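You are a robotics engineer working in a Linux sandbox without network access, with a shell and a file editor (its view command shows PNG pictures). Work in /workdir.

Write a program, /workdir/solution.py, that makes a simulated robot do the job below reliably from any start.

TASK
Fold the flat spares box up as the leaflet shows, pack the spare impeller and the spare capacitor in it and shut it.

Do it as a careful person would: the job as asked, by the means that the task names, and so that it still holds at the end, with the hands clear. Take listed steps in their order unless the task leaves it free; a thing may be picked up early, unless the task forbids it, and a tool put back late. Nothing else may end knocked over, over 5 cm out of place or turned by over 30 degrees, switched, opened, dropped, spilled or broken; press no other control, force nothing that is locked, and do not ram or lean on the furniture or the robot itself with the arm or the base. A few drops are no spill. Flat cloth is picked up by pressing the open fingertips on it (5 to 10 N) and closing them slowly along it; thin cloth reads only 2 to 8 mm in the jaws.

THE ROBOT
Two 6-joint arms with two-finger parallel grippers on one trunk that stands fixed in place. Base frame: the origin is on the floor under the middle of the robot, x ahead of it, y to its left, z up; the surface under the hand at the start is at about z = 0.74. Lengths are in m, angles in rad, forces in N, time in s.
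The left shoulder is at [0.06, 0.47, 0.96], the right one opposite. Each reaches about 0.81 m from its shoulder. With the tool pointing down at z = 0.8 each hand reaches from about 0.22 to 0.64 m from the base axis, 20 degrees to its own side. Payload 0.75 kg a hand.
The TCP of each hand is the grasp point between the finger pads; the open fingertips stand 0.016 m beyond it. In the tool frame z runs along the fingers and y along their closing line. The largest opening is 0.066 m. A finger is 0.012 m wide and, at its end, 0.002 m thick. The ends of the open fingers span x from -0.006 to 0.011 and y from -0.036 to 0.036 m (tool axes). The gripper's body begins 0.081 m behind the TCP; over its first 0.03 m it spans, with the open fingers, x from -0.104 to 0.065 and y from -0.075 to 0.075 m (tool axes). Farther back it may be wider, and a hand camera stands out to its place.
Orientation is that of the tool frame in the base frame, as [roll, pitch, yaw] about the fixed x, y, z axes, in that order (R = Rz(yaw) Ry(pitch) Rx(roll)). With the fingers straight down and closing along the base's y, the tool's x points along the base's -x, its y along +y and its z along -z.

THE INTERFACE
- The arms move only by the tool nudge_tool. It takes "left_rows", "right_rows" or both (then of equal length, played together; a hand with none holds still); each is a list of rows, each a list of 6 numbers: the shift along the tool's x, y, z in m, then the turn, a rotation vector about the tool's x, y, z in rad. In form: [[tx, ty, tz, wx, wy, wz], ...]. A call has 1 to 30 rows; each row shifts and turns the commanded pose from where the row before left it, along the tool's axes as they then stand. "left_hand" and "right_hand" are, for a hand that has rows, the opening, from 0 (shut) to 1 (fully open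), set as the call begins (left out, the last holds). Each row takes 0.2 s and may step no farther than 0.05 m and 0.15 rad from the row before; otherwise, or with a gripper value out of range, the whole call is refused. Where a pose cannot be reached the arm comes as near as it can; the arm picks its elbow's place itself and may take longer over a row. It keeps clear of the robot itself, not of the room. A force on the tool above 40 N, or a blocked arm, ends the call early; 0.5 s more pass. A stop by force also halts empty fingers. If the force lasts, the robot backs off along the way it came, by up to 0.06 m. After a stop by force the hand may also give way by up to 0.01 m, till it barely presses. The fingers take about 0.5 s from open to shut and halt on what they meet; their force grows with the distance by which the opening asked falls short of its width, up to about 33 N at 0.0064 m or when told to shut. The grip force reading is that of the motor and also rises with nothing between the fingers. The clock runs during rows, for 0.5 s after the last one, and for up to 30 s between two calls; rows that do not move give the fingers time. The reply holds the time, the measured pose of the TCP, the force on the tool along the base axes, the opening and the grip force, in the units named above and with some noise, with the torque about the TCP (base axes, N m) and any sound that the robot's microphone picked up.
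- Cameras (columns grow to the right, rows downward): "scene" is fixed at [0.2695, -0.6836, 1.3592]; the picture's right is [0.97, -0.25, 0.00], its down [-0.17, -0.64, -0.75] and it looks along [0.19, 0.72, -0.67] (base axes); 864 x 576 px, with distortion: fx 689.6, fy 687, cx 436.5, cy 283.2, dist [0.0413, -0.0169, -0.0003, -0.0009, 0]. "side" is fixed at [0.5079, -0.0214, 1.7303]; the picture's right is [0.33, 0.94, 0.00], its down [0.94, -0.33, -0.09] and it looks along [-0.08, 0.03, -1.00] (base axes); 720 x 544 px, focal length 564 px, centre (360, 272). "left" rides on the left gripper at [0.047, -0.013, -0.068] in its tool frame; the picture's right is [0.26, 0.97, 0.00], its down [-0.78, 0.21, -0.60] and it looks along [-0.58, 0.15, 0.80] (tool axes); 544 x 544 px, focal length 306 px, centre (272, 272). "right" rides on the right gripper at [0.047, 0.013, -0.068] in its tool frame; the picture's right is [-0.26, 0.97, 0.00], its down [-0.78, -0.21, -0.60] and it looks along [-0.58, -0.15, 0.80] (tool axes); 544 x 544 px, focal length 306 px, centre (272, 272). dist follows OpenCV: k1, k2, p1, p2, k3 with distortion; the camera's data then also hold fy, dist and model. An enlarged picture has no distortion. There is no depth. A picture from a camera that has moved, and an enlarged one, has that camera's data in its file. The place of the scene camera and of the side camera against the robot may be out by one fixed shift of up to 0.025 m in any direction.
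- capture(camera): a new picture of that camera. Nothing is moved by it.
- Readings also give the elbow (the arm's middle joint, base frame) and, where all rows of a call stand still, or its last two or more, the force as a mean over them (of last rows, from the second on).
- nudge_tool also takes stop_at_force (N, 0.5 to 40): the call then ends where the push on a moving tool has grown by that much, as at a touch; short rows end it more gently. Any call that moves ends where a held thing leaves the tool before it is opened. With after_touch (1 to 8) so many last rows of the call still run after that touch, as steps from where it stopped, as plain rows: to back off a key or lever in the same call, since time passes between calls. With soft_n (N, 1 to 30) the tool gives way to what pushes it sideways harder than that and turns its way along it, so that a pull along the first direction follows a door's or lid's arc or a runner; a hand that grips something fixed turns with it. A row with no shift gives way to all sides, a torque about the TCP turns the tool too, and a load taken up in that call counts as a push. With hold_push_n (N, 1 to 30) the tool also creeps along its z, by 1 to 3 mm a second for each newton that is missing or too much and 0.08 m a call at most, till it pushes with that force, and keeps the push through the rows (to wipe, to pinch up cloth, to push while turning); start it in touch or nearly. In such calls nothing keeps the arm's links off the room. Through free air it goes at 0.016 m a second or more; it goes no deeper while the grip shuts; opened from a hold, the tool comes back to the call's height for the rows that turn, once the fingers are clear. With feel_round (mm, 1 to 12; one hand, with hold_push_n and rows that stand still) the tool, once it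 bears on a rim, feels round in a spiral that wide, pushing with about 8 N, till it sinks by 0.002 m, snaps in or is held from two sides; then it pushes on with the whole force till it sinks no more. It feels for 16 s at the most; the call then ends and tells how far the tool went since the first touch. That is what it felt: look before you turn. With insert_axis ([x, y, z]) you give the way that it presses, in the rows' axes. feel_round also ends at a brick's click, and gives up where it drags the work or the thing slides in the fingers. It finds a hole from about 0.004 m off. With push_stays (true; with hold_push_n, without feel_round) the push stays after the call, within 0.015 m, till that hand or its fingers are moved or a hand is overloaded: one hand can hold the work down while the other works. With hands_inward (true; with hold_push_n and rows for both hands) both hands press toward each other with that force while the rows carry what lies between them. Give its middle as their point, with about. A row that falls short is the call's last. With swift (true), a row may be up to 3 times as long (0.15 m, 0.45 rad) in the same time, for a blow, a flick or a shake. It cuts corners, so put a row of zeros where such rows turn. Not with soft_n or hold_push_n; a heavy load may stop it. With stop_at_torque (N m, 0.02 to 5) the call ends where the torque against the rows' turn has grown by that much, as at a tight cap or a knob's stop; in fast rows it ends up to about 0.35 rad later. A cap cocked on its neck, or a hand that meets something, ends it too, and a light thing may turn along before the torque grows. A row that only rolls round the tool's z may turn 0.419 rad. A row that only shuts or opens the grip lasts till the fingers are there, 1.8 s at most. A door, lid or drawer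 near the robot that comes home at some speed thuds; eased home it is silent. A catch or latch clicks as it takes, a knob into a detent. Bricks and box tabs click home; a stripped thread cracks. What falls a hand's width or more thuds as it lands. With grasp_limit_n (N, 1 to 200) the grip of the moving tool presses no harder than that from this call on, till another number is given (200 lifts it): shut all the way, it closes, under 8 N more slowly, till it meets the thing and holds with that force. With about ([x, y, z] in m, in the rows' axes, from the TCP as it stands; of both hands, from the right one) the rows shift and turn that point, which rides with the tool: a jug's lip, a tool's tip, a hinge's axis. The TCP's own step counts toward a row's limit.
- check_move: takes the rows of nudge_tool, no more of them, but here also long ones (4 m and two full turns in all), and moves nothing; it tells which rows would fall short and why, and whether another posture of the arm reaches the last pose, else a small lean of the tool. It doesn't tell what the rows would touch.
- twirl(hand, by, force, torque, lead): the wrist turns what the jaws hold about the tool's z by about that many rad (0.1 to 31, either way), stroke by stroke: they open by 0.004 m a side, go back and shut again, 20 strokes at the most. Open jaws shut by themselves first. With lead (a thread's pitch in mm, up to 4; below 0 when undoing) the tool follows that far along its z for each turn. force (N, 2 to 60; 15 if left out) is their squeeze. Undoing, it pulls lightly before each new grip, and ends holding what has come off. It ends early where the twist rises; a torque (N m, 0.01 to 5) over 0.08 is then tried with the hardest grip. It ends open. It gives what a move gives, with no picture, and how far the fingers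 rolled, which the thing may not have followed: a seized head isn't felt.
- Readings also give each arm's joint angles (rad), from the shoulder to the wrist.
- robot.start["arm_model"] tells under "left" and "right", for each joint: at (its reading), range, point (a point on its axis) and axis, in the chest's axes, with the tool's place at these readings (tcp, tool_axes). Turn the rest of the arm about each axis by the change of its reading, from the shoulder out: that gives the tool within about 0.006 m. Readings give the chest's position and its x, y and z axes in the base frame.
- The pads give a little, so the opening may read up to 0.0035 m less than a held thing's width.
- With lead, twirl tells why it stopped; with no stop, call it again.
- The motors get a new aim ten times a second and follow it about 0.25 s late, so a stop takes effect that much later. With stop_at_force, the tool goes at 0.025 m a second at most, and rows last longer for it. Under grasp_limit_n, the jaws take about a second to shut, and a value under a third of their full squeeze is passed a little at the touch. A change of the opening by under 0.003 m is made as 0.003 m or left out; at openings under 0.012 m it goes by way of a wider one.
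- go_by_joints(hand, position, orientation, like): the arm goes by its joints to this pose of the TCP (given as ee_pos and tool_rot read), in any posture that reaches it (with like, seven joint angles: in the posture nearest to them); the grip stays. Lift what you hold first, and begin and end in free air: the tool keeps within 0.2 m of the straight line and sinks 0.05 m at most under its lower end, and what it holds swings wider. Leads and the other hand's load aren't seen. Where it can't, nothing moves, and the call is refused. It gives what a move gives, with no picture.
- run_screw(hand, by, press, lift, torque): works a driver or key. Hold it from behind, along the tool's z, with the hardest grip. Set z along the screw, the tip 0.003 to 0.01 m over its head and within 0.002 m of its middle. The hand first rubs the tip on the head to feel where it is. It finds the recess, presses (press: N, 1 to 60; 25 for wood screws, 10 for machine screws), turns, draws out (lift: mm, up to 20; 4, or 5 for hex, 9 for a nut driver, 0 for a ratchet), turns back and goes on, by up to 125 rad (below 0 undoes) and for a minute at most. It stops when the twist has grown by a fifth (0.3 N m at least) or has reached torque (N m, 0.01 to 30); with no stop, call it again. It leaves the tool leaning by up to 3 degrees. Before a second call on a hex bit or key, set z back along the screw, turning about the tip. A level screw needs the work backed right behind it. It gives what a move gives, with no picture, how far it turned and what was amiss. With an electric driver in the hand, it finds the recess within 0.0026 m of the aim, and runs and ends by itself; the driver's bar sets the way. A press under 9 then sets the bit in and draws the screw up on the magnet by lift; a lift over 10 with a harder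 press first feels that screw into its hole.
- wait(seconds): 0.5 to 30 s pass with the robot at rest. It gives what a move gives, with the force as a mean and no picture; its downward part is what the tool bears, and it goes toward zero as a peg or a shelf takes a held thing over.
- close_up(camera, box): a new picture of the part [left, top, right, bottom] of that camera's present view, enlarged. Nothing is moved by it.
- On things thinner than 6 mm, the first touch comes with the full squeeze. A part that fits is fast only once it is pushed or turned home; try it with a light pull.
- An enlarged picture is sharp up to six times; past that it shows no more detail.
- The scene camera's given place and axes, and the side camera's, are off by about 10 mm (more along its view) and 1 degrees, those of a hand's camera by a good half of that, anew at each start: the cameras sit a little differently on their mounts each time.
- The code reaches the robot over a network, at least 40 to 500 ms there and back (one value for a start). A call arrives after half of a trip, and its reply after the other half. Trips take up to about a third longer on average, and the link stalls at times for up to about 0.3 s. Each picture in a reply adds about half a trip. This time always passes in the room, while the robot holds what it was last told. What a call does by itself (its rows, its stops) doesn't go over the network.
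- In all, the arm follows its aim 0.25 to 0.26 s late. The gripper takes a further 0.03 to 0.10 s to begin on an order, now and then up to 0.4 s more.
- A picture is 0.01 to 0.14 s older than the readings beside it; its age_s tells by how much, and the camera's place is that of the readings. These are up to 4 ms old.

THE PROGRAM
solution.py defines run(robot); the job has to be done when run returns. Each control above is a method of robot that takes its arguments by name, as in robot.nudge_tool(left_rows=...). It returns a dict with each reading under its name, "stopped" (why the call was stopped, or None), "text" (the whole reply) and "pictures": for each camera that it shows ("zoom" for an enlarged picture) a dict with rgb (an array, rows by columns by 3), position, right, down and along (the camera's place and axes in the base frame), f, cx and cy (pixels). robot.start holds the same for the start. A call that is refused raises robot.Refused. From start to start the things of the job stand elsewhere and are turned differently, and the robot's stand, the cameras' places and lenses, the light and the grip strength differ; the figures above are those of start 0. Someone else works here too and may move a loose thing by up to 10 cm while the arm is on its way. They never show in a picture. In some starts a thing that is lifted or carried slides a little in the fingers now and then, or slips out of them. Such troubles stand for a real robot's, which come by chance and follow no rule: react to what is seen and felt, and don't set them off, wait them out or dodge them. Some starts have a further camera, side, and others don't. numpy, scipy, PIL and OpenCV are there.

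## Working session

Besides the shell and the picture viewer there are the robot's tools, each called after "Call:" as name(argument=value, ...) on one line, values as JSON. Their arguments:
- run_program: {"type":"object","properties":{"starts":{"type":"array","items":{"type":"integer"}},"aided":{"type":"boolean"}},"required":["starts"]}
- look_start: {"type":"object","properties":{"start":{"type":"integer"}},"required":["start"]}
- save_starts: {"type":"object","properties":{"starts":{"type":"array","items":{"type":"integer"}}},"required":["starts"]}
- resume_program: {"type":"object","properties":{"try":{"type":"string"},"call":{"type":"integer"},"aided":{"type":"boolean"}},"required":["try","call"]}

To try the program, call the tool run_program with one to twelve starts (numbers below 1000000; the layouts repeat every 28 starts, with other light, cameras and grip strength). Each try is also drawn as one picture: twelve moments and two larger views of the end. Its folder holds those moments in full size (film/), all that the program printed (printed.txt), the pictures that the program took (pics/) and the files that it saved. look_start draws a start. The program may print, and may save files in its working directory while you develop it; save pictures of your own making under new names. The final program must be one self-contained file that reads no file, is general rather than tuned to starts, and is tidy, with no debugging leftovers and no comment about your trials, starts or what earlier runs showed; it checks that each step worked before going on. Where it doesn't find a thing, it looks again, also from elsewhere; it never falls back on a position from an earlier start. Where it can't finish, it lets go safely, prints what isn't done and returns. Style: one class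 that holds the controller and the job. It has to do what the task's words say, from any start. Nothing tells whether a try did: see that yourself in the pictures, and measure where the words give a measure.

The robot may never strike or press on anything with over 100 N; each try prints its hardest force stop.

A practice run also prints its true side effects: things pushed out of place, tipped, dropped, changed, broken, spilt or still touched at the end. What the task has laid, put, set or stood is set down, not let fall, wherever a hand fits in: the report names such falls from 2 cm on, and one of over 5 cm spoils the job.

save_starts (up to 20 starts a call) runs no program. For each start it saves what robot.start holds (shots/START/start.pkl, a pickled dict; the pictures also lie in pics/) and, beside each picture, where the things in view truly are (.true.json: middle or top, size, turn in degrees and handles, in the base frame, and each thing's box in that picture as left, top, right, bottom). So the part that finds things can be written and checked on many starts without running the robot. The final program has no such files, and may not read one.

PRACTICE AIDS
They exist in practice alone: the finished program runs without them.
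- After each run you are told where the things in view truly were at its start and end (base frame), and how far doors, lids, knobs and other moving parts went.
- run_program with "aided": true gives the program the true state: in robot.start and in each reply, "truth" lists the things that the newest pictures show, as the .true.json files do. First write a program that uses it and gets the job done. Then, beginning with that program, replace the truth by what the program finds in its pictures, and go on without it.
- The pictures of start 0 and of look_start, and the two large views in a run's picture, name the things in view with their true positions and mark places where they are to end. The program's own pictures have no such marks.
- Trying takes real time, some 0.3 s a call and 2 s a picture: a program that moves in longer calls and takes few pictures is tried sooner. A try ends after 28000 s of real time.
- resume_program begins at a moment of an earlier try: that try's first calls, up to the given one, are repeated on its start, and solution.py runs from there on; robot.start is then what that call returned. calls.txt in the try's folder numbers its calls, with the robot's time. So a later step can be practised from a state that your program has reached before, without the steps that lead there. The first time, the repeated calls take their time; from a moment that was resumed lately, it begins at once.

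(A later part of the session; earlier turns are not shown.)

View /workdir/runs/094_start1009/film.png

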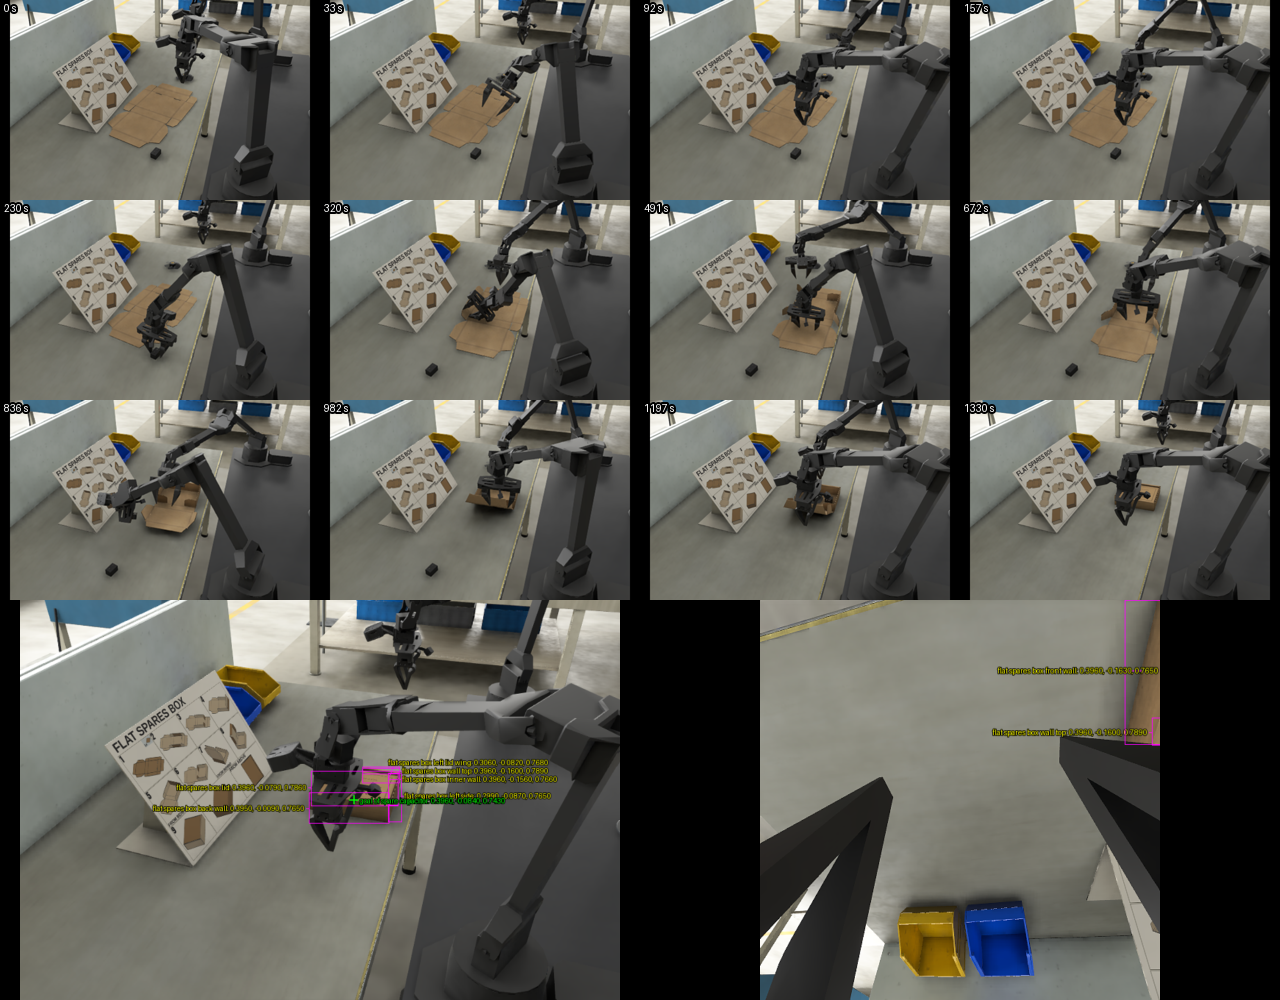

